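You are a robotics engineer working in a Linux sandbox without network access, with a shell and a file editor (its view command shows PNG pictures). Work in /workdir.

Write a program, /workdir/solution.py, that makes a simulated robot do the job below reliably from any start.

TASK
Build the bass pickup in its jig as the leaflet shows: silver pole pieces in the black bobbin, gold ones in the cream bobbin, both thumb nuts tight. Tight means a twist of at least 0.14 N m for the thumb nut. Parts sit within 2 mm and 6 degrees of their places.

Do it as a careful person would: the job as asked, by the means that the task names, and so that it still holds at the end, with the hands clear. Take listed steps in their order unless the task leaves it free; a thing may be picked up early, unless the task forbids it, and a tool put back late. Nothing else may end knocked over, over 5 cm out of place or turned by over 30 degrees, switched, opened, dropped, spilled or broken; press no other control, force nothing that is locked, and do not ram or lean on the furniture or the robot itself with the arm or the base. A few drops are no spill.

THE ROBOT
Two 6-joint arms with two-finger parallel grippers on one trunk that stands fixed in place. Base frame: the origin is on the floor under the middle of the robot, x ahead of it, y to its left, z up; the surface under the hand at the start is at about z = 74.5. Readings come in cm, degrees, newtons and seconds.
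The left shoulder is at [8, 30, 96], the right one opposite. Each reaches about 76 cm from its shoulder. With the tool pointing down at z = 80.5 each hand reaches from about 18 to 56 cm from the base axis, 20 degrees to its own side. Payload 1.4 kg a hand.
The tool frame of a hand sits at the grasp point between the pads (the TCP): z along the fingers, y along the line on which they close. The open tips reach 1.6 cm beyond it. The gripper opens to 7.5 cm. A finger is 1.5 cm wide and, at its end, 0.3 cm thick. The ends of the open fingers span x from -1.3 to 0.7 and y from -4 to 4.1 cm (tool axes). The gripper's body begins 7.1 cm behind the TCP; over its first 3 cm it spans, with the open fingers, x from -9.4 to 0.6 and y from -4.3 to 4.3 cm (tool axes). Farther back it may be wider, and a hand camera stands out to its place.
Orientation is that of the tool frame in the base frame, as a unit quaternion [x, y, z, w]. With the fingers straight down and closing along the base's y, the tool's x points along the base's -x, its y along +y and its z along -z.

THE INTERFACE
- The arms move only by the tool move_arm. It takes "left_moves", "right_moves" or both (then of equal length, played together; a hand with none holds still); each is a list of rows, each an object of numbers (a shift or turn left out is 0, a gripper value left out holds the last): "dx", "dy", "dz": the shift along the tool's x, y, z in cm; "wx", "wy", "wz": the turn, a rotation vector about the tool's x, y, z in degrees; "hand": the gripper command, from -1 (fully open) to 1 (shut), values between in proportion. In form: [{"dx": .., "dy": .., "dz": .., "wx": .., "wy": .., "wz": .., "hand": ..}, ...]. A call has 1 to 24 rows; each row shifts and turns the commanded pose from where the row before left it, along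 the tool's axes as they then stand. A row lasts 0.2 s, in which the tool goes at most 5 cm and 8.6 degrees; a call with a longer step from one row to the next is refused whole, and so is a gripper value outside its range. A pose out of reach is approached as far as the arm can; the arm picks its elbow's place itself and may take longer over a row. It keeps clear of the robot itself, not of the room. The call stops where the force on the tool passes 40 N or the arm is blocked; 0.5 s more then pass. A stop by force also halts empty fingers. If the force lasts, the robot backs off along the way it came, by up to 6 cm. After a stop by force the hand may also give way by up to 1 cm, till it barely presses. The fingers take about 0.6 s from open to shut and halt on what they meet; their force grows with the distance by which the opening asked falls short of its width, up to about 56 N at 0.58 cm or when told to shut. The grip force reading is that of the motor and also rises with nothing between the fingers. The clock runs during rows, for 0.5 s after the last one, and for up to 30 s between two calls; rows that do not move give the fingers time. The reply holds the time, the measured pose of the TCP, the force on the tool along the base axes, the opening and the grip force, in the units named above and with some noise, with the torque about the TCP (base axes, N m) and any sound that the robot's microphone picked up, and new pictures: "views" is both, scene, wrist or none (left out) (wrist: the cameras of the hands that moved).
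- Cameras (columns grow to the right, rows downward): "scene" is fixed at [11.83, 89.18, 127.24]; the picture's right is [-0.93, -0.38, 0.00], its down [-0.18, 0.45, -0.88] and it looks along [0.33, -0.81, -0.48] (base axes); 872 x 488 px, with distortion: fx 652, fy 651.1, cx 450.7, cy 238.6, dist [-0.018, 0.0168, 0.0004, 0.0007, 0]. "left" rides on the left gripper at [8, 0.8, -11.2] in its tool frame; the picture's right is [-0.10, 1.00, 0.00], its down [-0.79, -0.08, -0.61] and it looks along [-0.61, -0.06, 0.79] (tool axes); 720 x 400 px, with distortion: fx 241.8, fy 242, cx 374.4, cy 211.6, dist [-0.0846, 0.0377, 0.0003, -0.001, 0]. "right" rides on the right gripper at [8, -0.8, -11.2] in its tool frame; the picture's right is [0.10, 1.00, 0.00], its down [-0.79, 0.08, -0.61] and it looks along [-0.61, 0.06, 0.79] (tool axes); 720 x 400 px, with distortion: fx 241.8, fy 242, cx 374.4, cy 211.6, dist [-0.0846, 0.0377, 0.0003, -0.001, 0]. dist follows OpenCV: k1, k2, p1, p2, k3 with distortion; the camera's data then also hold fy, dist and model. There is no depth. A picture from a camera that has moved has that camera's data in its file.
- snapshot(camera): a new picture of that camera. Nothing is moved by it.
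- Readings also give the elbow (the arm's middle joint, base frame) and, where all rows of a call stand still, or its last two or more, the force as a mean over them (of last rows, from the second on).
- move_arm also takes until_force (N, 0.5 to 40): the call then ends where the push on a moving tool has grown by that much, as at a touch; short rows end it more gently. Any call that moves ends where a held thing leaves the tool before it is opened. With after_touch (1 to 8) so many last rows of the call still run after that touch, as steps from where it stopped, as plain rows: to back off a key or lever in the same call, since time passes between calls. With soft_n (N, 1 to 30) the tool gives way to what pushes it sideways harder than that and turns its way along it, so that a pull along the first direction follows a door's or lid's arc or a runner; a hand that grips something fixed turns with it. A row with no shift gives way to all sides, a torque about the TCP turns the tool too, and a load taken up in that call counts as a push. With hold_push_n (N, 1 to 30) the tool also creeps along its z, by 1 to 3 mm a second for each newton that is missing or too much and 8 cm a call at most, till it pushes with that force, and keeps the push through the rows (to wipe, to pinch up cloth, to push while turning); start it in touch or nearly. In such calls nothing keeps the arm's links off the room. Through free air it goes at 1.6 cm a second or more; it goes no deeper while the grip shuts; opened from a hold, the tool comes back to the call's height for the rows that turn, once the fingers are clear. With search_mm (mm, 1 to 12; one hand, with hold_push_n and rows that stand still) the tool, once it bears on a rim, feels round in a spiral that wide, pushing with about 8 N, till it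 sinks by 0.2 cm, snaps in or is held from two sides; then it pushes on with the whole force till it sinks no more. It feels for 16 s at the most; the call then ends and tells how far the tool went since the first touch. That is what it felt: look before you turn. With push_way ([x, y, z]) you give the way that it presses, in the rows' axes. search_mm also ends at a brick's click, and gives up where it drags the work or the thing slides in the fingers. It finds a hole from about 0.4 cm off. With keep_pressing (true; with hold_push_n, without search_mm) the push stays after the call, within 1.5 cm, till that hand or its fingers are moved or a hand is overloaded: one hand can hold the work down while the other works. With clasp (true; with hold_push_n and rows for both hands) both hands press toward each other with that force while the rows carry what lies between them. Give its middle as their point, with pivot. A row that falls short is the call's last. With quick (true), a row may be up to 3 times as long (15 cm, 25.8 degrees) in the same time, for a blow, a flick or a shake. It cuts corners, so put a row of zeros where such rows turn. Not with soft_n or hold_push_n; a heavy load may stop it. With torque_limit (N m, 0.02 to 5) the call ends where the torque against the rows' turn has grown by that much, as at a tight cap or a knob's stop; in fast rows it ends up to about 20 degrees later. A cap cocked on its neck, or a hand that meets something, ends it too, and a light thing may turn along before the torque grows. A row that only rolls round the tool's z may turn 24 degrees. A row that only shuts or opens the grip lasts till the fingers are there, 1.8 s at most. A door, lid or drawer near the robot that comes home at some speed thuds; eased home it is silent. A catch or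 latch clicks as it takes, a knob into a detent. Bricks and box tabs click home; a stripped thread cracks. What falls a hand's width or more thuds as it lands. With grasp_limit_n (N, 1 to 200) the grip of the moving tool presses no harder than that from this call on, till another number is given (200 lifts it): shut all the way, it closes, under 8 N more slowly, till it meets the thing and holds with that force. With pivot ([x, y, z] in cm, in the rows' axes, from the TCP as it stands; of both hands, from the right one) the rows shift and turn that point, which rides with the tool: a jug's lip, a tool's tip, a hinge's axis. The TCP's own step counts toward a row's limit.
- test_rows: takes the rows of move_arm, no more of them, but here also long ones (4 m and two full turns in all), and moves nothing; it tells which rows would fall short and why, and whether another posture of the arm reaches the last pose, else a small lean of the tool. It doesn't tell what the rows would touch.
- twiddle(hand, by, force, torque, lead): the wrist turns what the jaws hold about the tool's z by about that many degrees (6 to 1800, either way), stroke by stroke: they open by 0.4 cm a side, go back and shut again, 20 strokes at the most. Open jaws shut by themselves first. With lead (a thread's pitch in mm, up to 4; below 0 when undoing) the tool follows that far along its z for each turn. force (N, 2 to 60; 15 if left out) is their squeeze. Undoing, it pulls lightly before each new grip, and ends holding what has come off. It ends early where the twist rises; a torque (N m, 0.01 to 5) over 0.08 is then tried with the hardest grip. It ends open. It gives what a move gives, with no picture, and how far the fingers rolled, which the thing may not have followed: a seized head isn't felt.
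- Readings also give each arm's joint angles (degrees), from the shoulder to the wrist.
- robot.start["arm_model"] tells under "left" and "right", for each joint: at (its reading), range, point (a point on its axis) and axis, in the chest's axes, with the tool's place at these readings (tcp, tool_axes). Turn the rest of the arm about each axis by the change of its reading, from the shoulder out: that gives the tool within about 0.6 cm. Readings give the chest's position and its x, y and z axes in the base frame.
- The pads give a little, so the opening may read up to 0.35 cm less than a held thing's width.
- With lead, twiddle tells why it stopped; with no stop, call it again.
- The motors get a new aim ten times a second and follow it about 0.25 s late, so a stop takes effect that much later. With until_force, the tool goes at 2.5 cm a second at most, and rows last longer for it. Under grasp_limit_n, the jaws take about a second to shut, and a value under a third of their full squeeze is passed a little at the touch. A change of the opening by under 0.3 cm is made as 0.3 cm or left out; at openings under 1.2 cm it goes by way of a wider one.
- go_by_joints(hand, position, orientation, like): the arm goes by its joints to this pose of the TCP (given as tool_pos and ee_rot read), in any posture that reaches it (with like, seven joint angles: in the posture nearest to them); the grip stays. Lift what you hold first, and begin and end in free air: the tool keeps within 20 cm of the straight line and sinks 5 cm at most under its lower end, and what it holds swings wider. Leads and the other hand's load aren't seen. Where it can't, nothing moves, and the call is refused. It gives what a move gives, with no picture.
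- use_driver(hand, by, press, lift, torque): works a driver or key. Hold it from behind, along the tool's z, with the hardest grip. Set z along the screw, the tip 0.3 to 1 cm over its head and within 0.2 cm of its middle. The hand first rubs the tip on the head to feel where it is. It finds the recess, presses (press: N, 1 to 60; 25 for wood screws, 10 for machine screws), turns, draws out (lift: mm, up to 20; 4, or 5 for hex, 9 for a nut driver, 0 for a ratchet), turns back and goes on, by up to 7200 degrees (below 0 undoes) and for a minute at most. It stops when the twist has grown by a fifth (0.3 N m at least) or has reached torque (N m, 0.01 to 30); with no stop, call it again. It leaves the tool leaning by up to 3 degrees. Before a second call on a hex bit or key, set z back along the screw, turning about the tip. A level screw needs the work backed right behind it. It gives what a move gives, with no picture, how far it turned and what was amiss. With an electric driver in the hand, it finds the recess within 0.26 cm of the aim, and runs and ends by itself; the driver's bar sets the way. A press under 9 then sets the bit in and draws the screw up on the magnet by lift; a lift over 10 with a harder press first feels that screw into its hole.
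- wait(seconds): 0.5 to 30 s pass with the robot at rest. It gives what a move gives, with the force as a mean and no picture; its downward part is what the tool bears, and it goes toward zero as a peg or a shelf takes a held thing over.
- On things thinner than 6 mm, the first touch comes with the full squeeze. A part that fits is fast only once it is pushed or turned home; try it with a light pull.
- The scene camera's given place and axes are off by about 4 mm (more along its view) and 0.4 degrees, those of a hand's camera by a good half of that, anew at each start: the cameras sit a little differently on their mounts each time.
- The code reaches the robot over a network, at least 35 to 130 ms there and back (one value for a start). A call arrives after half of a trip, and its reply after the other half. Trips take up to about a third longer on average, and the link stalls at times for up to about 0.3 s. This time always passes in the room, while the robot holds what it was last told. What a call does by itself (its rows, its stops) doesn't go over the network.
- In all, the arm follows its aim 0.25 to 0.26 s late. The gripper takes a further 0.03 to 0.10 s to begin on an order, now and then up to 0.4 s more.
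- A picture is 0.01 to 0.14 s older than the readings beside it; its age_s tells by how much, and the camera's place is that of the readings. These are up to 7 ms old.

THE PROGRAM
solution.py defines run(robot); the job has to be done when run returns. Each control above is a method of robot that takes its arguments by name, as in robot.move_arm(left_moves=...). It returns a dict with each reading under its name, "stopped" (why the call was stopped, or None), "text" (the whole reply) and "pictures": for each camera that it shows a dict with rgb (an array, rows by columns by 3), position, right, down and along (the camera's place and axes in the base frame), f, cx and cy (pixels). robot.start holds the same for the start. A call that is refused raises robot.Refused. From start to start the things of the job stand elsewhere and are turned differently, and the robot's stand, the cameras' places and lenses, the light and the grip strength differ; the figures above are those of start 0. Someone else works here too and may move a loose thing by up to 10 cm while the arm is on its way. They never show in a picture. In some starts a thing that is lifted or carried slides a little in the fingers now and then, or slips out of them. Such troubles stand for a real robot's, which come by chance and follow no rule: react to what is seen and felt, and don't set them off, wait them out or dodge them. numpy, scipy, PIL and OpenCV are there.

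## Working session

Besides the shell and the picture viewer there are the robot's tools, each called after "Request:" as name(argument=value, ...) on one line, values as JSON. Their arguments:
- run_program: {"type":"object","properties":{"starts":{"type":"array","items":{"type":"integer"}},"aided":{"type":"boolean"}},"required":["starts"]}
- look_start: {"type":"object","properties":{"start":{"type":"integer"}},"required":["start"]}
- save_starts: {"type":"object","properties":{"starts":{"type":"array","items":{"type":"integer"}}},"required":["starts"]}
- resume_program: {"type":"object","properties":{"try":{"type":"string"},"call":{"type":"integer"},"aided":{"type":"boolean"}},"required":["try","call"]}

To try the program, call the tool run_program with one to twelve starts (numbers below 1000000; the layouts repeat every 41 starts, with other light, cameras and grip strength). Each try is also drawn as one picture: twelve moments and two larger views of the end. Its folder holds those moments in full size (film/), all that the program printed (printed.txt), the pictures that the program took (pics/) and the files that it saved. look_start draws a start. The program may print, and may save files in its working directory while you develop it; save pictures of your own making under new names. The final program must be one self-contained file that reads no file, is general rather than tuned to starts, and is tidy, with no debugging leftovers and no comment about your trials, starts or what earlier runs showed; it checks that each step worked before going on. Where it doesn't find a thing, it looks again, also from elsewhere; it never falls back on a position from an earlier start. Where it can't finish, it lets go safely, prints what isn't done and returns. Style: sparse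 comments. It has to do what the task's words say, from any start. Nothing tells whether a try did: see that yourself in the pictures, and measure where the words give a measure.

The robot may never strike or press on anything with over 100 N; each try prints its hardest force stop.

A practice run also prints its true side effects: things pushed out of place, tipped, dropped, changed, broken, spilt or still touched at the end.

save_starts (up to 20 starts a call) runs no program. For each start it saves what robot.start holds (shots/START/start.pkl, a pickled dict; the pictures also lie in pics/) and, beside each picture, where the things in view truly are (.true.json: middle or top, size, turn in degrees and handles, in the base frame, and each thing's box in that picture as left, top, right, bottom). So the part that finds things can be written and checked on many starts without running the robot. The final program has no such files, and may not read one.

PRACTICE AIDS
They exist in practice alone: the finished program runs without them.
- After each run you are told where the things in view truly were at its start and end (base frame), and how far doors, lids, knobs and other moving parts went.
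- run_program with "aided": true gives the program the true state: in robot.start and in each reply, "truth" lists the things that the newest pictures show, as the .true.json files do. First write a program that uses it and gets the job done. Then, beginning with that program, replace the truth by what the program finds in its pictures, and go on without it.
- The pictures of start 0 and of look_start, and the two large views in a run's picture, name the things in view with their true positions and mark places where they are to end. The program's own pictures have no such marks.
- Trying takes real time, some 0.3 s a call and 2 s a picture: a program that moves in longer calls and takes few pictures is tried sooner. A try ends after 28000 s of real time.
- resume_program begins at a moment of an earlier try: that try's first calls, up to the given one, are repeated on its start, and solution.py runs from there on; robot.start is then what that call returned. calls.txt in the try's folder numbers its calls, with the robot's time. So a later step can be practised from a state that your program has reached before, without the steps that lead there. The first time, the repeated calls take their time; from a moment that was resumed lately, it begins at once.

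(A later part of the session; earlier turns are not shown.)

Request:
run_program(starts=[168,170,182,183,188,189,191,193,197,202,228], aided=true)

```text
start 168: the program ran to its end; ended at 434 s after 244 calls; force stops 0; side effects: none; picture: runs/069_start168/film.png
truly, at the start (base frame, cm): wound bobbin middle [36.9, 18.6, 75.1], turned 74.0 degrees; pole piece middle [50.1, 17.6, 76.5], turned 116.0 degrees; pole piece middle [50.0, -9.8, 76.5], turned -54.0 degrees; pole piece middle [50.9, 35.0, 76.5], turned 107.0 degrees; pole piece middle [48.5, 39.3, 75.6], turned -161.0 degrees; wound bobbin middle [74.9, 14.6, 75.1], turned -91.0 degrees; pole piece middle [47.6, -25.0, 76.5], turned 12.0 degrees; pole piece middle [49.8, -19.5, 76.5], turned 112.0 degrees; pole piece middle [47.3, -11.6, 76.5], turned 25.0 degrees; pole piece middle [56.4, 15.9, 76.5], turned -161.0 degrees; bass pickup cover middle [68.4, -10.0, 76.4], turned 172.0 degrees; thumb nut middle [43.7, 4.0, 75.6], turned -26.0 degrees; thumb nut middle [57.2, -15.4, 76.5], turned -52.0 degrees; pickup baseplate middle [59.5, 5.0, 78.2], turned -90.0 degrees; pickup kit board middle [59.5, 5.0, 76.1], turned -90.0 degrees
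truly, at the end (base frame, cm): wound bobbin middle [36.9, 18.6, 75.1], turned 74.0 degrees; pole piece middle [50.1, 17.6, 76.5], turned 116.0 degrees; pole piece middle [50.0, -9.8, 76.5], turned -54.0 degrees; pole piece middle [50.9, 35.0, 76.5], turned 107.0 degrees; pole piece middle [48.5, 39.3, 75.6], turned -161.0 degrees; wound bobbin middle [60.8, 4.9, 78.3], turned 90.0 degrees; pole piece middle [47.6, -25.0, 76.5], turned 12.0 degrees; pole piece middle [49.8, -19.5, 76.5], turned 112.0 degrees; pole piece middle [47.3, -11.6, 76.5], turned 25.0 degrees; pole piece middle [56.4, 15.9, 76.5], turned -161.0 degrees; bass pickup cover middle [68.4, -10.0, 76.4], turned 172.0 degrees; thumb nut middle [43.7, 4.0, 75.6], turned -26.0 degrees; thumb nut middle [57.1, -15.5, 76.5], turned -142.0 degrees; pickup baseplate middle [59.5, 5.0, 78.2], turned -90.0 degrees; pickup kit board middle [59.5, 5.0, 76.1], turned -90.0 degrees; pickup leaflet middle [88.4, 8.4, 87.8], turned -91.0 degrees
truly, parts that move: piano eighth octave c key slides from 0 (shut) to 10 (open) mm: -0 at the start, -0 to -0 on the way, -0 at the end
fitted 1 failures 2 calls 244

start 170: the program ran to its end; ended at 637 s after 299 calls; force stops 0; side effects: none; picture: runs/069_start170/film.png
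truly, at the start (base frame, cm): wound bobbin middle [43.8, 5.2, 75.7], turned 175.0 degrees; pole piece middle [47.0, 27.2, 76.5], turned 167.0 degrees; pole piece middle [45.2, -9.8, 75.6], turned -80.0 degrees; pole piece middle [42.5, 34.3, 75.6], turned -60.0 degrees; pole piece middle [41.4, 12.7, 75.6], turned 146.0 degrees; wound bobbin middle [71.2, 3.6, 76.0], turned -72.0 degrees; pole piece middle [49.5, -8.7, 76.5], turned 141.0 degrees; pole piece middle [48.6, -25.2, 76.5], turned -89.0 degrees; pole piece middle [45.1, -31.5, 75.6], turned -53.0 degrees; pole piece middle [47.3, 16.4, 76.5], turned -179.0 degrees; bass pickup cover middle [70.0, -20.5, 76.4], turned -3.0 degrees; thumb nut middle [56.8, -18.9, 76.5], turned 32.0 degrees; thumb nut middle [50.0, -35.5, 75.6], turned -127.0 degrees; pickup baseplate middle [59.5, 0.0, 78.2], turned -90.0 degrees; pickup kit board middle [59.5, 0.0, 76.1], turned -90.0 degrees
truly, at the end (base frame, cm): wound bobbin middle [43.8, 5.2, 75.7], turned 175.0 degrees; pole piece middle [47.0, 27.2, 76.5], turned 167.0 degrees; pole piece middle [45.2, -9.8, 75.6], turned -80.0 degrees; pole piece middle [42.5, 34.3, 75.6], turned -60.0 degrees; pole piece middle [41.4, 12.7, 75.6], turned 146.0 degrees; wound bobbin middle [72.2, -6.1, 76.0], turned 1.0 degrees; pole piece middle [49.5, -8.7, 76.5], turned 141.0 degrees; pole piece middle [48.6, -25.2, 76.5], turned -89.0 degrees; pole piece middle [45.1, -31.5, 75.6], turned -53.0 degrees; pole piece middle [47.3, 16.4, 76.5], turned -179.0 degrees; bass pickup cover middle [70.0, -20.5, 76.4], turned -3.0 degrees; thumb nut middle [56.8, -18.6, 76.4], turned 80.0 degrees; thumb nut middle [50.0, -35.5, 75.6], turned -127.0 degrees; pickup baseplate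 middle [59.5, 0.0, 78.2], turned -90.0 degrees; pickup kit board middle [59.5, 0.0, 76.1], turned -90.0 degrees; pickup leaflet middle [88.2, -5.4, 87.8], turned -90.0 degrees
truly, parts that move: piano eighth octave c key slides from 0 (shut) to 10 (open) mm: -0 at the start, -0 to -0 on the way, -0 at the end
fitted 0 failures 4 calls 299

start 182: the program ran to its end; ended at 695 s after 320 calls; force stops 0; side effects: none; picture: runs/069_start182/film.png
truly, at the start (base frame, cm): wound bobbin middle [44.6, 11.6, 75.8], turned -117.0 degrees; pole piece middle [53.4, 3.7, 76.5], turned 39.0 degrees; pole piece middle [48.9, -31.8, 76.5], turned 109.0 degrees; pole piece middle [48.6, 31.1, 75.6], turned -79.0 degrees; pole piece middle [47.4, 22.2, 76.5], turned 71.0 degrees; wound bobbin middle [69.2, 5.9, 76.0], turned -158.0 degrees; pole piece middle [48.5, -22.7, 76.5], turned -37.0 degrees; pole piece middle [46.5, -12.7, 76.5], turned -117.0 degrees; pole piece middle [37.6, -15.9, 75.6], turned -122.0 degrees; pole piece middle [60.8, 8.3, 76.5], turned 5.0 degrees; bass pickup cover middle [64.4, -20.6, 76.4], turned 0.0 degrees; thumb nut middle [49.8, -38.2, 75.6], turned 36.0 degrees; thumb nut middle [57.0, -33.6, 76.5], turned 10.0 degrees; pickup baseplate middle [59.5, -5.0, 78.2], turned -90.0 degrees; pickup kit board middle [59.5, -5.0, 76.1], turned -90.0 degrees
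truly, at the end (base frame, cm): wound bobbin middle [44.6, 11.6, 75.8], turned -117.0 degrees; pole piece middle [53.4, 3.7, 76.5], turned 39.0 degrees; pole piece middle [48.9, -31.8, 76.5], turned 109.0 degrees; pole piece middle [48.6, 31.1, 75.6], turned -79.0 degrees; pole piece middle [47.4, 22.2, 76.5], turned 71.0 degrees; wound bobbin middle [72.7, 5.8, 76.0], turned 115.0 degrees; pole piece middle [48.5, -22.7, 76.5], turned -37.0 degrees; pole piece middle [46.5, -12.7, 76.5], turned -117.0 degrees; pole piece middle [37.6, -15.9, 75.6], turned -122.0 degrees; pole piece middle [60.0, 7.0, 75.9], turned -34.0 degrees; bass pickup cover middle [63.0, -28.2, 76.4], turned 0.0 degrees; thumb nut middle [49.8, -38.2, 75.6], turned 36.0 degrees; thumb nut middle [57.1, -33.9, 76.5], turned -79.0 degrees; pickup baseplate middle [59.5, -5.0, 78.2], turned -90.0 degrees; pickup kit board middle [59.5, -5.0, 76.1], turned -90.0 degrees; pickup leaflet middle [87.4, -0.1, 87.8], turned -90.0 degrees
truly, parts that move: piano eighth octave c key slides from 0 (shut) to 10 (open) mm: -0 at the start, -0 to -0 on the way, -0 at the end
fitted 0 failures 4 calls 320

start 183: the program ran to its end; ended at 304 s after 177 calls; force stops 0; side effects: none; picture: runs/069_start183/film.png
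truly, at the start (base frame, cm): wound bobbin middle [55.7, 14.0, 76.0], turned -97.0 degrees; pole piece middle [45.5, 25.2, 76.5], turned 150.0 degrees; pole piece middle [42.1, -18.9, 76.5], turned 68.0 degrees; pole piece middle [43.0, 3.4, 76.5], turned 105.0 degrees; pole piece middle [54.0, 7.0, 76.5], turned 78.0 degrees; wound bobbin middle [68.8, 10.6, 75.7], turned -90.0 degrees; pole piece middle [42.4, -15.8, 76.5], turned -42.0 degrees; pole piece middle [46.5, -33.3, 76.5], turned -156.0 degrees; pole piece middle [35.5, -17.0, 75.6], turned -134.0 degrees; pole piece middle [44.2, 9.0, 76.5], turned 176.0 degrees; bass pickup cover middle [63.3, -12.9, 76.4], turned 104.0 degrees; thumb nut middle [47.7, -8.5, 76.5], turned 174.0 degrees; thumb nut middle [50.7, -15.7, 76.5], turned 140.0 degrees; pickup baseplate middle [54.5, -5.0, 78.2], turned -90.0 degrees; yellow band t-shirt middle [56.2, 45.8, 78.0], its own corners (two of the hem, then the upper outer ends) [[60.4, 48.4, 74.6], [56.5, 44.7, 74.6], [44.9, 48.5, 74.6], [53.2, 49.4, 74.6]], the middle of its top edge [53.0, 47.9, 80.3], 16% lying open; pickup kit board middle [54.5, -5.0, 76.1], turned -90.0 degrees
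truly, at the end (base frame, cm): wound bobbin middle [55.0, 19.3, 76.0], turned -96.0 degrees; pole piece middle [45.5, 25.2, 76.5], turned 150.0 degrees; pole piece middle [42.1, -18.9, 76.5], turned 68.0 degrees; pole piece middle [43.0, 3.4, 76.5], turned 105.0 degrees; pole piece middle [54.0, 7.0, 76.5], turned 78.0 degrees; wound bobbin middle [55.7, -5.1, 78.3], turned 90.0 degrees; pole piece middle [42.4, -15.8, 76.5], turned -42.0 degrees; pole piece middle [46.5, -33.3, 76.5], turned -156.0 degrees; pole piece middle [35.5, -17.0, 75.6], turned -134.0 degrees; pole piece middle [44.2, 9.0, 76.5], turned 176.0 degrees; bass pickup cover middle [63.3, -12.9, 76.4], turned 104.0 degrees; thumb nut middle [47.7, -8.3, 76.5], turned 85.0 degrees; thumb nut middle [50.8, -15.5, 76.5], turned 50.0 degrees; pickup baseplate middle [54.5, -5.1, 78.2], turned -90.0 degrees; pickup kit board middle [54.5, -5.0, 76.1], turned -90.0 degrees; pickup leaflet middle [82.5, -8.0, 87.8], turned -87.0 degrees
truly, parts that move: piano eighth octave c key slides from 0 (shut) to 10 (open) mm: -0 at the start, -0 to -0 on the way, -0 at the end
fitted 1 failures 1 calls 177

start 188: the program ran to its end; ended at 183 s after 110 calls; force stops 0; side effects: none; picture: runs/069_start188/film.png
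truly, at the start (base frame, cm): wound bobbin middle [36.8, 21.3, 75.1], turned 86.0 degrees; pole piece middle [51.4, 39.0, 75.6], turned -77.0 degrees; pole piece middle [54.0, -4.5, 76.5], turned -84.0 degrees; pole piece middle [49.7, 16.6, 76.5], turned -8.0 degrees; pole piece middle [49.8, 10.7, 76.5], turned -16.0 degrees; wound bobbin middle [71.9, 14.0, 76.0], turned 141.0 degrees; pole piece middle [46.2, -20.3, 76.5], turned 92.0 degrees; pole piece middle [50.0, -2.6, 76.5], turned 124.0 degrees; pole piece middle [45.0, -12.5, 75.6], turned -5.0 degrees; pole piece middle [49.6, 13.3, 76.5], turned -124.0 degrees; bass pickup cover middle [67.0, -15.0, 76.4], turned -95.0 degrees; thumb nut middle [47.7, -28.1, 75.5], turned -98.0 degrees; thumb nut middle [59.0, -19.9, 76.5], turned 24.0 degrees; pickup baseplate middle [59.5, 5.0, 78.2], turned -90.0 degrees; pickup kit board middle [59.5, 5.0, 76.1], turned -90.0 degrees
truly, at the end (base frame, cm): wound bobbin middle [36.8, 21.3, 75.1], turned 86.0 degrees; pole piece middle [51.4, 39.0, 75.6], turned -77.0 degrees; pole piece middle [54.0, -4.5, 76.5], turned -84.0 degrees; pole piece middle [49.7, 16.6, 76.5], turned -8.0 degrees; pole piece middle [49.8, 10.7, 76.5], turned -16.0 degrees; wound bobbin middle [60.7, 4.9, 78.3], turned 90.0 degrees; pole piece middle [46.2, -20.3, 76.5], turned 92.0 degrees; pole piece middle [50.0, -2.6, 76.5], turned 124.0 degrees; pole piece middle [45.0, -12.5, 75.6], turned -5.0 degrees; pole piece middle [49.6, 13.3, 76.5], turned -124.0 degrees; bass pickup cover middle [67.0, -15.0, 76.4], turned -95.0 degrees; thumb nut middle [47.7, -28.1, 75.5], turned -98.0 degrees; thumb nut middle [59.0, -20.1, 76.5], turned -65.0 degrees; pickup baseplate middle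 [59.5, 4.9, 78.2], turned -90.0 degrees; pickup kit board middle [59.5, 5.0, 76.1], turned -90.0 degrees; pickup leaflet middle [87.3, 5.0, 87.8], turned -90.0 degrees
truly, parts that move: piano eighth octave c key slides from 0 (shut) to 10 (open) mm: -0 at the start, -0 to -0 on the way, -0 at the end
fitted 1 failures 0 calls 110

start 189: the program ran to its end; ended at 677 s after 326 calls; force stops 0; side effects: none; picture: runs/069_start189/film.png
truly, at the start (base frame, cm): wound bobbin middle [51.5, 35.0, 75.1], turned 38.0 degrees; pole piece middle [53.1, 20.7, 76.5], turned 93.0 degrees; pole piece middle [49.8, -7.1, 75.0], turned -87.0 degrees; pole piece middle [50.1, 20.8, 75.6], turned -61.0 degrees; pole piece middle [43.9, 24.8, 75.6], turned -94.0 degrees; wound bobbin middle [72.7, 9.8, 76.0], turned 47.0 degrees; pole piece middle [52.2, -31.8, 75.6], turned 51.0 degrees; pole piece middle [50.1, -20.7, 75.6], turned 165.0 degrees; pole piece middle [49.8, -10.9, 75.0], turned -88.0 degrees; pole piece middle [51.7, 6.4, 76.5], turned -154.0 degrees; bass pickup cover middle [70.4, -16.2, 76.4], turned 93.0 degrees; thumb nut middle [64.4, -22.8, 76.5], turned 98.0 degrees; thumb nut middle [64.0, -27.4, 76.5], turned -128.0 degrees; pickup baseplate middle [64.5, 0.0, 78.2], turned -90.0 degrees; pickup kit board middle [64.5, 0.0, 76.1], turned -90.0 degrees
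truly, at the end (base frame, cm): wound bobbin middle [51.5, 35.0, 75.1], turned 38.0 degrees; pole piece middle [53.1, 20.7, 76.5], turned 93.0 degrees; pole piece middle [49.8, -7.1, 75.0], turned -87.0 degrees; pole piece middle [50.1, 20.8, 75.6], turned -61.0 degrees; pole piece middle [43.9, 24.8, 75.6], turned -94.0 degrees; wound bobbin middle [77.6, 4.3, 76.0], turned -5.0 degrees; pole piece middle [52.2, -31.8, 75.6], turned 51.0 degrees; pole piece middle [50.1, -20.7, 75.6], turned 165.0 degrees; pole piece middle [49.8, -10.9, 75.0], turned -88.0 degrees; pole piece middle [51.7, 6.4, 76.5], turned -154.0 degrees; bass pickup cover middle [70.4, -16.2, 76.4], turned 93.0 degrees; thumb nut middle [64.2, -22.8, 76.5], turned 179.0 degrees; thumb nut middle [63.9, -27.3, 76.5], turned 150.0 degrees; pickup baseplate middle [64.5, 0.0, 78.2], turned -90.0 degrees; pickup kit board middle [64.5, 0.0, 76.1], turned -90.0 degrees; pickup leaflet middle [91.8, 5.6, 87.8], turned -95.0 degrees
truly, parts that move: piano eighth octave c key slides from 0 (shut) to 10 (open) mm: -0 at the start, -0 to -0 on the way, -0 at the end
fitted 0 failures 4 calls 326

start 191: the program ran to its end; ended at 230 s after 138 calls; force stops 0; side effects: none; picture: runs/069_start191/film.png
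truly, at the start (base frame, cm): wound bobbin middle [45.9, 35.0, 75.6], turned -94.0 degrees; pole piece middle [36.2, 14.2, 75.6], turned -165.0 degrees; pole piece middle [45.7, -19.6, 76.5], turned 149.0 degrees; pole piece middle [46.7, 7.1, 76.5], turned -155.0 degrees; pole piece middle [41.3, 12.0, 76.5], turned 66.0 degrees; wound bobbin middle [65.7, -0.9, 76.0], turned -6.0 degrees; pole piece middle [44.9, -30.5, 76.5], turned 11.0 degrees; pole piece middle [47.3, -8.0, 76.5], turned 19.0 degrees; pole piece middle [38.3, -8.1, 75.6], turned -72.0 degrees; pole piece middle [39.8, 5.3, 75.0], turned -92.0 degrees; bass pickup cover middle [63.6, -18.0, 76.4], turned 58.0 degrees; thumb nut middle [46.4, -0.7, 76.5], turned 99.0 degrees; thumb nut middle [52.0, -9.8, 76.5], turned -3.0 degrees; pickup baseplate middle [54.5, 0.0, 78.2], turned -90.0 degrees; pickup kit board middle [54.5, 0.0, 76.1], turned -90.0 degrees
truly, at the end (base frame, cm): pole piece middle [36.2, 14.2, 75.6], turned -165.0 degrees; pole piece middle [45.7, -19.6, 76.5], turned 149.0 degrees; pole piece middle [46.7, 7.1, 76.5], turned -155.0 degrees; pole piece middle [41.3, 12.0, 76.5], turned 66.0 degrees; wound bobbin middle [55.7, -0.1, 78.3], turned -90.0 degrees; pole piece middle [44.9, -30.5, 76.5], turned 11.0 degrees; pole piece middle [47.3, -8.0, 76.5], turned 19.0 degrees; pole piece middle [38.3, -8.1, 75.6], turned -72.0 degrees; pole piece middle [39.8, 5.3, 75.0], turned -92.0 degrees; bass pickup cover middle [63.6, -18.0, 76.4], turned 58.0 degrees; thumb nut middle [46.6, -0.6, 76.5], turned 13.0 degrees; thumb nut middle [52.1, -9.6, 76.4], turned 65.0 degrees; pickup baseplate middle [54.5, -0.1, 78.2], turned -90.0 degrees; pickup kit board middle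 [54.5, 0.0, 76.1], turned -90.0 degrees; pickup leaflet middle [82.0, -1.2, 87.8], turned -91.0 degrees
truly, parts that move: piano eighth octave c key slides from 0 (shut) to 10 (open) mm: -0 at the start, -0 to -0 on the way, -0 at the end
fitted 1 failures 1 calls 138

start 193: the program ran to its end; ended at 1241 s after 526 calls; force stops 0; side effects: none; picture: runs/069_start193/film.png
truly, at the start (base frame, cm): wound bobbin middle [46.1, 8.1, 75.1], turned 24.0 degrees; pole piece middle [59.0, 28.6, 75.6], turned 162.0 degrees; pole piece middle [42.2, -17.3, 75.6], turned -63.0 degrees; pole piece middle [54.6, 30.3, 75.6], turned 48.0 degrees; pole piece middle [54.6, 4.1, 76.5], turned 154.0 degrees; wound bobbin middle [78.8, 12.7, 75.8], turned -97.0 degrees; pole piece middle [49.8, -35.9, 75.0], turned -79.0 degrees; pole piece middle [52.3, -11.3, 76.5], turned 49.0 degrees; pole piece middle [40.8, -12.6, 75.6], turned -131.0 degrees; pole piece middle [51.1, 22.8, 76.5], turned 21.0 degrees; bass pickup cover middle [76.4, -22.5, 76.4], turned -72.0 degrees; thumb nut middle [64.3, -26.7, 76.5], turned 76.0 degrees; thumb nut middle [53.9, -5.5, 76.5], turned -39.0 degrees; pickup baseplate middle [64.5, -5.0, 78.2], turned -90.0 degrees; pickup kit board middle [64.5, -5.0, 76.1], turned -90.0 degrees
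truly, at the end (base frame, cm): pole piece middle [59.0, 28.6, 75.6], turned 162.0 degrees; pole piece middle [42.2, -17.3, 75.6], turned -63.0 degrees; pole piece middle [54.6, 30.3, 75.6], turned 48.0 degrees; wound bobbin middle [80.8, 20.4, 75.1], turned -79.0 degrees; pole piece middle [49.8, -35.9, 75.0], turned -79.0 degrees; pole piece middle [52.3, -11.3, 76.5], turned 49.0 degrees; pole piece middle [40.8, -12.6, 75.6], turned -131.0 degrees; bass pickup cover middle [76.4, -22.5, 76.4], turned -72.0 degrees; thumb nut middle [64.3, -26.7, 76.5], turned 76.0 degrees; thumb nut middle [53.9, -5.5, 76.5], turned -39.0 degrees; yellow band t-shirt middle [66.2, 45.8, 78.0], its own corners (two of the hem, then the upper outer ends) [[70.4, 48.4, 74.6], [66.5, 44.7, 74.6], [54.9, 48.5, 74.6], [63.2, 49.4, 74.6]], the middle of its top edge [63.0, 47.9, 80.3], 16% lying open; pickup baseplate middle [64.5, -5.0, 78.2], turned -90.0 degrees; pickup kit board middle [64.5, -5.0, 76.1], turned -90.0 degrees; pickup leaflet middle [93.0, -5.0, 87.8], turned -90.0 degrees
truly, parts that move: piano eighth octave c key slides from 0 (shut) to 10 (open) mm: -0 at the start, -0 to -0 on the way, -0 at the end
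fitted 0 failures 4 calls 526

start 197: the program ran to its end; ended at 324 s after 172 calls; force stops 0; side effects: none; picture: runs/069_start197/film.png
truly, at the start (base frame, cm): wound bobbin middle [46.7, 7.6, 76.0], turned 24.0 degrees; pole piece middle [49.4, 29.1, 76.5], turned 80.0 degrees; pole piece middle [37.6, -19.7, 75.6], turned 108.0 degrees; pole piece middle [46.8, 18.4, 76.5], turned 21.0 degrees; pole piece middle [42.0, 19.4, 75.6], turned -164.0 degrees; wound bobbin middle [74.2, 13.3, 75.7], turned 84.0 degrees; pole piece middle [48.5, -16.1, 76.5], turned 175.0 degrees; pole piece middle [48.5, -12.8, 76.5], turned 62.0 degrees; pole piece middle [45.9, -32.0, 75.6], turned -79.0 degrees; pole piece middle [48.9, 21.0, 76.5], turned 112.0 degrees; bass pickup cover middle [71.9, -4.9, 76.4], turned -102.0 degrees; thumb nut middle [45.4, -2.6, 75.8], turned 123.0 degrees; thumb nut middle [48.2, 0.1, 76.5], turned -89.0 degrees; pickup baseplate middle [59.5, 0.0, 78.2], turned -90.0 degrees; pickup kit board middle [59.5, 0.0, 76.1], turned -90.0 degrees
truly, at the end (base frame, cm): wound bobbin middle [46.7, 7.6, 76.0], turned 24.0 degrees; pole piece middle [49.3, 29.1, 76.5], turned 80.0 degrees; pole piece middle [37.6, -19.7, 75.6], turned 108.0 degrees; pole piece middle [46.8, 18.4, 76.5], turned 22.0 degrees; pole piece middle [42.0, 19.4, 75.6], turned -164.0 degrees; wound bobbin middle [60.7, 0.0, 78.3], turned 90.0 degrees; pole piece middle [48.5, -16.1, 76.5], turned 175.0 degrees; pole piece middle [48.5, -12.8, 76.5], turned 62.0 degrees; pole piece middle [45.9, -32.0, 75.6], turned -79.0 degrees; pole piece middle [48.9, 21.0, 76.5], turned 112.0 degrees; bass pickup cover middle [71.9, -4.9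, 76.4], turned -102.0 degrees; thumb nut middle [45.4, -2.6, 75.8], turned 124.0 degrees; thumb nut middle [48.4, 0.1, 76.5], turned -3.0 degrees; pickup baseplate middle [59.5, 0.0, 78.2], turned -90.0 degrees; pickup kit board middle [59.5, 0.0, 76.1], turned -90.0 degrees; pickup leaflet middle [88.0, 0.0, 87.8], turned -90.0 degrees
truly, parts that move: piano eighth octave c key slides from 0 (shut) to 10 (open) mm: -0 at the start, -0 to -0 on the way, -0 at the end
fitted 1 failures 1 calls 172

start 202: the program ran to its end; ended at 206 s after 112 calls; force stops 0; side effects: none; picture: runs/069_start202/film.png
truly, at the start (base frame, cm): wound bobbin middle [40.8, 8.2, 76.0], turned 34.0 degrees; pole piece middle [51.6, 7.1, 76.5], turned -32.0 degrees; pole piece middle [42.5, -15.8, 76.5], turned -173.0 degrees; pole piece middle [43.6, 16.4, 76.5], turned 72.0 degrees; pole piece middle [49.1, -0.4, 76.5], turned -120.0 degrees; wound bobbin middle [67.2, -2.1, 76.0], turned 83.0 degrees; pole piece middle [44.7, -13.1, 76.5], turned 6.0 degrees; pole piece middle [42.0, -31.8, 76.5], turned -139.0 degrees; pole piece middle [46.9, -11.3, 76.5], turned -3.0 degrees; pole piece middle [51.5, 4.2, 76.5], turned 26.0 degrees; bass pickup cover middle [62.0, -25.0, 76.4], turned -95.0 degrees; thumb nut middle [50.0, -14.8, 76.4], turned -19.0 degrees; thumb nut middle [53.5, -19.6, 76.4], turned -59.0 degrees; pickup baseplate middle [54.5, -5.0, 78.2], turned -90.0 degrees; pickup kit board middle [54.5, -5.0, 76.1], turned -90.0 degrees
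truly, at the end (base frame, cm): wound bobbin middle [40.8, 8.2, 76.0], turned 34.0 degrees; pole piece middle [51.6, 7.1, 76.5], turned -32.0 degrees; pole piece middle [42.5, -15.8, 76.5], turned -173.0 degrees; pole piece middle [43.6, 16.4, 76.5], turned 72.0 degrees; pole piece middle [49.1, -0.4, 76.5], turned -120.0 degrees; wound bobbin middle [69.5, -2.0, 75.6], turned 89.0 degrees; pole piece middle [44.7, -13.1, 76.5], turned 6.0 degrees; pole piece middle [42.0, -31.8, 76.5], turned -139.0 degrees; pole piece middle [46.9, -11.3, 76.5], turned -3.0 degrees; pole piece middle [51.5, 4.2, 76.5], turned 26.0 degrees; bass pickup cover middle [62.0, -25.0, 76.4], turned -95.0 degrees; thumb nut middle [50.0, -14.8, 76.4], turned -19.0 degrees; thumb nut middle [53.5, -19.6, 76.4], turned -59.0 degrees; pickup baseplate middle [54.5, -5.0, 78.2], turned -90.0 degrees; pickup kit board middle [54.5, -5.0, 76.1], turned -90.0 degrees; pickup leaflet middle [82.5, -9.0, 87.8], turned -91.0 degrees
truly, parts that move: piano eighth octave c key slides from 0 (shut) to 10 (open) mm: -0 at the start, -0 to -0 on the way, -0 at the end
fitted 0 failures 4 calls 112

start 228: the program ran to its end; ended at 373 s after 186 calls; force stops 0; side effects: none; picture: runs/069_start228/film.png
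truly, at the start (base frame, cm): wound bobbin middle [48.0, 37.0, 75.9], turned 93.0 degrees; pole piece middle [50.4, 21.7, 76.5], turned -156.0 degrees; pole piece middle [46.7, -21.2, 76.5], turned 156.0 degrees; pole piece middle [42.7, 27.3, 75.6], turned -21.0 degrees; pole piece middle [50.5, 13.0, 76.5], turned -146.0 degrees; wound bobbin middle [75.0, 8.4, 75.1], turned 87.0 degrees; pole piece middle [40.9, -2.7, 75.6], turned -8.0 degrees; pole piece middle [49.8, -3.6, 76.5], turned -85.0 degrees; pole piece middle [46.8, -16.5, 76.5], turned -73.0 degrees; pole piece middle [50.5, 9.3, 76.5], turned 17.0 degrees; bass pickup cover middle [67.1, -16.8, 76.4], turned -112.0 degrees; thumb nut middle [51.3, 0.4, 76.5], turned -127.0 degrees; thumb nut middle [58.8, -13.3, 76.5], turned -162.0 degrees; pickup baseplate middle [59.5, 5.0, 78.2], turned -90.0 degrees; pickup kit board middle [59.5, 5.0, 76.1], turned -90.0 degrees
truly, at the end (base frame, cm): wound bobbin middle [48.0, 37.0, 75.9], turned 94.0 degrees; pole piece middle [50.4, 21.7, 76.5], turned -156.0 degrees; pole piece middle [46.7, -21.2, 76.5], turned 156.0 degrees; pole piece middle [42.7, 27.3, 75.6], turned -21.0 degrees; pole piece middle [50.5, 13.0, 76.5], turned -146.0 degrees; wound bobbin middle [60.8, 5.0, 78.3], turned 90.0 degrees; pole piece middle [40.9, -2.7, 75.6], turned -8.0 degrees; pole piece middle [49.8, -3.6, 76.5], turned -85.0 degrees; pole piece middle [46.8, -16.5, 76.5], turned -73.0 degrees; pole piece middle [50.5, 9.3, 76.5], turned 17.0 degrees; bass pickup cover middle [67.1, -16.8, 76.4], turned -112.0 degrees; thumb nut middle [51.4, 0.3, 76.5], turned -37.0 degrees; thumb nut middle [58.8, -13.1, 76.5], turned 109.0 degrees; pickup baseplate middle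 [59.5, 4.9, 78.2], turned -90.0 degrees; pickup kit board middle [59.5, 5.0, 76.1], turned -90.0 degrees; pickup leaflet middle [88.4, 3.6, 87.8], turned -89.0 degrees
truly, parts that move: piano eighth octave c key slides from 0 (shut) to 10 (open) mm: -0 at the start, -0 to -0 on the way, -0 at the end; piano seventh octave b key slides from 0 (shut) to 10 (open) mm: -0 at the start, -0 to -0 on the way, -0 at the end; piano seventh octave a key slides from 0 (shut) to 10 (open) mm: -0 at the start, -0 to -0 on the way, -0 at the end
fitted 1 failures 0 calls 186
```

```bash
cd /workdir; for s in 170 182 202; do ./lg 069_start$s "^rough|^push|closed|Trying|<<<|Error|^route|in hand|short" 150; done
```

```text
== 069_start170
route bobbin [11.7   3.62  0.68] left cost inf direct inf start inf to [0.91 0.52 4.06] [ 0.17 -0.05  0.98] G [ 41.  41. -83.] [0.   0.95 3.81]
rough bobbin [11.7   3.62  0.68] left 6.0 [-17.2   67.8   58.22   2.67 -25.52 -55.4 ] 1.1 [ 1.36 -3.52  1.43]
  short [ 0.55  0.08 -1.06  0.45 -0.23 -0.32] [-18.59  61.92  64.75   2.33 -24.7  -54.49]
  closed 0.48 1.1
Trying again: the bobbin was missed by the fingers
route bobbin [12.33  3.61  0.64] left cost inf direct inf start inf to [0.9  0.52 4.06] [ 0.17 -0.05  0.98] G [ 41.  41. -83.] [0.   0.95 3.81]
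rough bobbin [12.33  3.61  0.64] left 6.3 [-17.44  69.66  54.49   4.97 -24.14 -54.75] 1.1 [ 1.36 -3.52  1.43]
  closed 0.46 1.1
Trying again: the bobbin was missed by the fingers
route bobbin [13.38  3.65  0.63] left cost inf direct inf start inf to [0.9  0.52 4.06] [ 0.17 -0.05  0.98] G [ 41.  41. -83.] [0.   0.95 3.81]
rough bobbin [13.38  3.65  0.63] left 8.2 [-19.15  70.67  53.77   3.05 -17.48 -58.63] 1.3 [ 1.55 -3.45  1.47]
push bobbin [13.38  3.65  0.63] yaw 17 left [11.04  0.73  0.6 ] 24 [-0.   -0.74 -0.67] [14.19  8.49] [-2.39 -6.58] 0.0
  short [ 0.11 -0.02  0.88  0.04  0.07 -0.03] [-17.97  56.22  59.01  25.    -6.09  95.6 ]
route bobbin [13.09  2.95  0.64] left cost inf direct inf start inf to [0.9  0.52 4.06] [ 0.17 -0.05  0.98] G [ 41.  41. -83.] [0.   0.95 3.81]
rough bobbin [13.09  2.95  0.64] left 8.3 [-19.05  69.    58.88  -3.35 -20.09 -56.43] 1.3 [ 1.52 -3.52  1.43]
push bobbin [13.09  2.95  0.64] yaw 19 left [12.31  3.48  0.59] 39 [-0.6   0.51 -0.62] [8.41 3.29] [1.71 4.7 ] 0.0
route bobbin [13.25  3.02  0.62] left cost inf direct inf start inf to [0.9  0.52 4.06] [ 0.17 -0.05  0.98] G [ 41.  41. -83.] [0.   0.95 3.81]
rough bobbin [13.25  3.02  0.62] left 8.7 [-18.7   71.78  51.44   5.09 -20.77 -61.97] 1.3 [ 1.55 -3.45  1.47]
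push bobbin [13.25  3.02  0.62] yaw 13 left [11.17  1.5   0.58] -3 [-0.   -0.74 -0.67] [14.63  7.2 ] [-2.74 -7.52] 0.0
route bobbin [11.66 -0.36  0.65] left cost inf direct inf start inf to [0.9  0.52 4.06] [ 0.17 -0.05  0.98] G [ 41.  41. -83.] [0.   0.95 3.81]
rough bobbin [11.66 -0.36  0.65] left 8.4 [-19.54  75.19  42.96  12.41 -28.38 -58.36] 1.1 [ 1.36 -3.52  1.43]
push bobbin [11.66 -0.36  0.65] yaw 11 left [10.98 -5.34  0.6 ] -86 [-0.   -0.69 -0.72] [11.49  5.55] [-5.   -8.66] 0.0
  short [-0.08  0.3   0.08  0.7  -0.15 -0.1 ] [-35.01  57.97  60.83  16.33   2.41 -93.89]
route bobbin [12.17 -3.14  0.65] left cost inf direct inf start inf to [0.9  0.52 4.06] [ 0.17 -0.05  0.98] G [ 41.  41. -83.] [0.   0.95 3.81]
rough bobbin [12.17 -3.14  0.65] left 9.1 [-24.86  77.12  39.54   9.67 -16.08 -46.32] 1.1 [ 1.36 -3.52  1.43]
push bobbin [12.17 -3.14  0.65] yaw 23 left [11.02 -7.53  0.61] 84 [-0.   -0.69 -0.72] [11.65  2.34] [-2.74 -7.52] 0.0
  short [ 0.41 -0.06 -1.02  1.03 -0.3  -0.51] [-19.28  78.61  35.28  18.18  -2.99  90.3 ]
  short [ 0.    0.54  0.25  0.04 -0.37 -0.27] [-36.39  61.11  53.94  20.13   2.51 -93.79]
route bobbin [12.29 -7.4   0.67] left cost inf direct inf start inf to [0.9  0.52 4.06] [ 0.17 -0.05  0.98] G [ 41.  41. -83.] [0.   0.95 3.81]
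rough bobbin [12.29 -7.4   0.67] right 7.5 [ 18.5   71.83  48.46  14.39  -5.83 -42.85] 1.0 [ 1.25 -3.45  1.6 ]
push bobbin [12.29 -7.4   0.67] yaw 73 right [ 10.2 -10.5   0.6] -66 [-0.   -0.69 -0.72] [ 6.85 -3.98] [ -0. -10.] 0.0
  short [ 0.01  0.24  0.74 -0.23  0.03 -0.33] [  13.34   57.22   59.83   33.42   -5.59 -109.4 ]
route bobbin [12.55 -7.58  0.73] left cost inf direct inf start inf to [0.9  0.52 4.06] [ 0.17 -0.05  0.98] G [ 41.  41. -83.] [0.   0.95 3.81]
rough bobbin [12.55 -7.58  0.73] right 8.1 [ 16.93  72.7   47.14  14.24   0.39 -37.81] 1.1 [ 1.38 -3.45  1.47]
push bobbin [12.55 -7.58  0.73] yaw 79 right [11.46 -7.59  0.66] -90 [-0.    0.69 -0.72] [  9.18 -10.97] [-3.   5.2] 0.0
  short [-0.06  0.29  0.41  0.03 -0.    0.14] [ 11.19  58.11  66.48  15.58   5.09 -94.1 ]
route bobbin [12.58 -7.38  0.7 ] left cost inf direct inf start inf to [0.9  0.52 4.06] [ 0.17 -0.05  0.98] G [ 41.  41. -83.] [0.   0.95 3.81]
rough bobbin [12.58 -7.38  0.7 ] right 7.4 [18.93 74.49 42.11 20.99 20.17 52.35] 1.5 [-0.67  4.31  1.45]
push bobbin [12.58 -7.38  0.7 ] yaw 69 right [12.45 -5.81  0.62] -74 [-0.    0.83 -0.56] [ 14.09 -10.73] [0.69 3.94] 0.0
route bobbin [12.53 -6.95  0.71] right cost 16.5 direct inf start 9.3 to [-25.96  -4.42  -0.25] [0. 0. 1.] G [-35. -35. -85.] [ 0.   -3.85  1.29]
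rough bobbin [12.53 -6.95  0.71] right 7.9 [14.16 74.31 45.29 11.1  15.31 -8.11] 0.9 [ 1.03 -3.59  1.62]
push bobbin [12.53 -6.95  0.71] yaw -69 right [12.99 -7.25  0.67] -55 [-0.   -0.64 -0.77] [ 7.31 -6.67] [ 1.29 -1.53] 0.0
route bobbin [12.84 -7.03  0.72] left cost inf direct inf start inf to [0.9  0.52 4.06] [ 0.17 -0.05  0.98] G [ 41.  41. -83.] [0.   0.95 3.81]
rough bobbin [12.84 -7.03  0.72] right 8.0 [21.26 76.82 36.99 20.49 -2.75 16.66] 0.9 [1.04 3.52 1.68]
push bobbin [12.84 -7.03  0.72] yaw -59 right [10.82 -6.42  0.68] -85 [-0.    0.69 -0.72] [  9.4  -11.81] [-3.   5.2] 0.0
  short [-0.12 -0.28 -0.67 -0.23  0.08 -0.05] [  9.17  73.47  49.2   17.21  14.3  -74.7 ]
Trying again: the bobbin cannot be taken the right way
route bobbin [12.63 -6.57  0.72] left cost inf direct inf start inf to [0.92 0.54 4.06] [ 0.17 -0.05  0.98] G [ 41.  41. -83.] [0.   0.95 3.81]
rough bobbin [12.63 -6.57  0.72] right 8.9 [ 14.03  76.31  41.9   14.63  14.14 -32.72] 1.3 [ 1.55 -3.45  1.47]
  closed 0.46 1.3
Trying again: the bobbin was missed by the fingers
<<< cream bobbin False call 299 t 637 cpu 191 01:52
== 069_start182
  short [ 0.05  0.44  0.38 -0.09 -0.13  0.13] [-18.89  52.11  67.16  36.46  24.09 -62.81]
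  short [ 0.04  0.49  0.15 -0.1   0.04 -0.15] [38.09 56.5  63.61 19.51 -5.4  93.1 ]
route bobbin [ 9.75 10.93  0.63] left cost inf direct inf start inf to [0.9  0.51 4.06] [ 0.17 -0.05  0.98] G [ 41.  41. -83.] [0.   0.95 3.81]
rough bobbin [ 9.75 10.93  0.63] left 6.0 [-22.14  69.94  51.19  17.13  12.6   45.33] 1.0 [1.25 3.45 1.6 ]
  closed 0.46 1.0
Trying again: the bobbin was missed by the fingers
  short [ 0.12  0.23  0.5  -0.02 -0.33 -0.27] [ 29.67  55.91  64.78  19.38   9.89 111.2 ]
route bobbin [10.25 10.33  0.65] left cost inf direct inf start inf to [0.9  0.51 4.06] [ 0.17 -0.05  0.98] G [ 41.  41. -83.] [0.   0.95 3.81]
rough bobbin [10.25 10.33  0.65] left 6.7 [-24.02  70.06  53.34  12.02  18.12  45.29] 1.0 [1.23 3.52 1.55]
  closed 0.47 1.0
Trying again: the bobbin was missed by the fingers
route bobbin [10.95  9.7   0.66] left cost inf direct inf start inf to [0.89 0.49 4.06] [ 0.17 -0.05  0.98] G [ 41.  41. -83.] [0.   0.95 3.81]
rough bobbin [10.95  9.7   0.66] left 7.8 [-24.36  73.76  45.39  16.9   18.46  45.63] 1.0 [1.23 3.52 1.55]
push bobbin [10.95  9.7   0.66] yaw -68 right [ 7.25 11.8   0.62] 75 [-0.    0.69 -0.72] [6.69 5.5 ] [-3.42  9.4 ] 0.0
  short [ 0.06 -0.17 -0.7   0.01  0.24 -0.1 ] [ 19.28  59.39  63.71  15.91  18.4  -80.4 ]
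  short [-0.04  1.07 -0.71  0.77  0.05  0.03] [37.42 52.94 69.99 15.98 -3.89 94.9 ]
route bobbin [10.84 10.85  0.64] left cost 15.0 direct inf start 9.8 to [-25.81   4.74  -0.25] [0. 0. 1.] G [-35. -35. -85.] [ 0.   -3.85  1.29]
rough bobbin [10.84 10.85  0.64] left 7.2 [-17.1   73.65  44.77  16.66  -7.24  15.15] 0.9 [1.04 3.52 1.68]
push bobbin [10.84 10.85  0.64] yaw 80 left [ 8.91 10.59  0.57] 79 [-0.   -0.79 -0.62] [ 8.07 14.81] [-3.86 -4.6 ] 0.0
route bobbin [10.82 10.21  0.73] left cost inf direct inf start inf to [0.89 0.49 4.06] [ 0.17 -0.05  0.98] G [ 41.  41. -83.] [0.   0.95 3.81]
rough bobbin [10.82 10.21  0.73] left 7.0 [-18.05  72.32  49.12  13.14  -3.86  34.77] 1.1 [1.38 3.45 1.47]
push bobbin [10.82 10.21  0.73] yaw -83 left [10.93  9.65  0.7 ] -68 [-0.   -0.74 -0.67] [ 6.18 12.29] [ 0. -2.] 0.0
  short [ 0.22  0.63 -0.25  0.5   0.12 -0.11] [-14.44  62.04  59.74  19.72  -5.21  91.7 ]
route bobbin [10.91  9.79  0.66] left cost inf direct inf start inf to [0.89 0.49 4.06] [ 0.17 -0.05  0.98] G [ 41.  41. -83.] [0.   0.95 3.81]
rough bobbin [10.91  9.79  0.66] left 8.1 [-19.95  72.07  50.18  13.74 -24.95 -54.56] 1.5 [0.67 4.31 1.45]
push bobbin [10.91  9.79  0.66] yaw -73 right [ 7.79 11.36  0.62] 77 [-0.    0.69 -0.72] [6.55 5.88] [-2.74  7.52] 0.0
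route bobbin [10.81 10.71  0.64] left cost 14.5 direct inf start 9.2 to [-25.81   4.74  -0.25] [0. 0. 1.] G [-35. -35. -85.] [ 0.   -3.85  1.29]
rough bobbin [10.81 10.71  0.64] left 7.0 [-17.56  73.2   45.74  16.    -5.72  16.46] 0.9 [1.04 3.52 1.68]
push bobbin [10.81 10.71  0.64] yaw 82 left [11.59 11.62  0.57] 47 [-0.57  0.48 -0.67] [5.5 9.3] [1.37 3.76] 0.0
route bobbin [11.37 11.53  0.7 ] left cost 15.9 direct inf start 10.7 to [-25.81   4.74  -0.25] [0. 0. 1.] G [-35. -35. -85.] [ 0.   -3.85  1.29]
rough bobbin [11.37 11.53  0.7 ] left 7.1 [-21.26  74.13  43.06  18.23   0.41 -20.94] 0.9 [ 1.04 -3.52  1.68]
push bobbin [11.37 11.53  0.7 ] yaw 56 left [11.99 11.63  0.67] 43 [-0.6   0.51 -0.62] [ 6.01 12.78] [1.73 1.  ] 0.0
route bobbin [11.72 11.57  0.64] left cost inf direct inf start inf to [0.89 0.49 4.06] [ 0.17 -0.05  0.98] G [ 41.  41. -83.] [0.   0.95 3.81]
rough bobbin [11.72 11.57  0.64] left 7.4 [-22.29  72.47  49.24  11.14   3.27 -30.33] 1.0 [ 1.23 -3.52  1.55]
push bobbin [11.72 11.57  0.64] yaw 51 left [11.42 10.39  0.64] 48 [-0.   -0.83 -0.56] [11.54 14.82] [ 0. -3.] 0.0
route bobbin [11.78 11.08  0.69] left cost inf direct inf start inf to [0.89 0.49 4.06] [ 0.17 -0.05  0.98] G [ 41.  41. -83.] [0.   0.95 3.81]
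rough bobbin [11.78 11.08  0.69] left 7.7 [-22.89  73.8   46.02  13.4    4.09 -29.01] 1.0 [ 1.23 -3.52  1.55]
push bobbin [11.78 11.08  0.69] yaw 52 left [10.7  14.26  0.67] 39 [-0.    0.69 -0.72] [ 6.89 11.11] [3.08 8.46] 0.0
route bobbin [12.54 11.75  0.69] left cost inf direct inf start inf to [0.89 0.49 4.06] [ 0.17 -0.05  0.98] G [ 41.  41. -83.] [0.   0.95 3.81]
rough bobbin [12.54 11.75  0.69] left 8.1 [-18.8   71.45  54.06   6.21  -9.8  -58.14] 1.3 [ 1.55 -3.45  1.47]
push bobbin [12.54 11.75  0.69] yaw 24 left [9.07 6.43 0.68] 34 [-0.   -0.9  -0.44] [13.44 15.34] [-4.   -6.93] 0.0
route bobbin [12.44 11.29  0.69] left cost inf direct inf start inf to [0.89 0.49 4.06] [ 0.17 -0.05  0.98] G [ 41.  41. -83.] [0.   0.95 3.81]
rough bobbin [12.44 11.29  0.69] left 7.6 [-16.61  73.8   47.83  11.69 -18.97 -54.81] 1.1 [ 1.36 -3.52  1.43]
push bobbin [12.44 11.29  0.69] yaw 24 left [10.06  7.62  0.66] 30 [-0.   -0.83 -0.56] [13.   15.55] [-2.39 -6.58] 0.0
  short [ 0.27 -0.34  0.3  -0.87  0.05  0.08] [-11.01  77.14  48.3    1.91  -8.12  82.  ]
Trying again: the bobbin cannot be taken the right way
route bobbin [12.36 10.72  0.67] left cost inf direct inf start inf to [0.89 0.5  4.06] [ 0.17 -0.05  0.98] G [ 41.  41. -83.] [0.   0.95 3.81]
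rough bobbin [12.36 10.72  0.67] left 8.3 [-20.02  71.76  53.7    5.6   -8.26 -57.2 ] 1.3 [ 1.55 -3.45  1.47]
  short [ 0.14 -0.33 -0.45  0.14 -0.26  0.05] [-20.57  70.13  56.45   5.43  -7.89 -57.  ]
  short [ 0.04 -0.07 -0.89  0.2   0.1   0.15] [-20.4  70.2  55.9   6.1  -8.2 -56.8]
  closed 0.47 1.3
Trying again: the bobbin was missed by the fingers
<<< cream bobbin False call 320 t 695 cpu 207 01:53
== 069_start202
  short [ 0.08  0.07  0.85 -0.18  0.05 -0.05] [-40.13  45.22  67.63  42.72   0.69  -0.2 ]
route bobbin [12.71  2.91  0.65] left cost inf direct inf start inf to [0.88 0.49 4.06] [ 0.17 -0.05  0.98] G [ 41.  41. -83.] [0.   0.95 3.81]
rough bobbin [12.71  2.91  0.65] right 6.7 [21.38 65.04 63.89  7.1  18.12 63.23] 1.3 [1.57 3.38 1.5 ]
  closed 0.53 1.3
Trying again: the bobbin was missed by the fingers
route bobbin [15.05  3.02  0.22] left cost inf direct inf start inf to [-12.68 -40.71   0.34] [-0.71  0.    0.71] G [ -36.  106. -106.] [4.21 0.95 0. 
rough bobbin [15.05  3.02  0.22] left 14.0 [-33.98  99.64  20.    87.    21.39 -90.22] 2.2 [0.   0.95 3.81]
Trying again: the bobbin is out of the hands' reach
route bobbin [15.06  3.02  0.2 ] left cost inf direct inf start inf to [-12.68 -40.71   0.34] [-0.71  0.    0.71] G [ -36.  106. -106.] [4.21 0.95 0. 
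rough bobbin [15.06  3.02  0.2 ] left 14.0 [-33.99  99.65  20.    87.    21.47 -90.37] 2.2 [0.   0.95 3.81]
Trying again: the bobbin is out of the hands' reach
route bobbin [15.03  3.    0.22] left cost inf direct inf start inf to [-12.68 -40.71   0.34] [-0.71  0.    0.71] G [ -36.  106. -106.] [4.21 0.95 0. 
rough bobbin [15.03  3.    0.22] left 14.0 [-34.    99.67  20.    87.    21.39 -90.21] 2.2 [0.   0.95 3.81]
Trying again: the bobbin is out of the hands' reach
<<< cream bobbin False call 112 t 206 cpu 65 01:43
```

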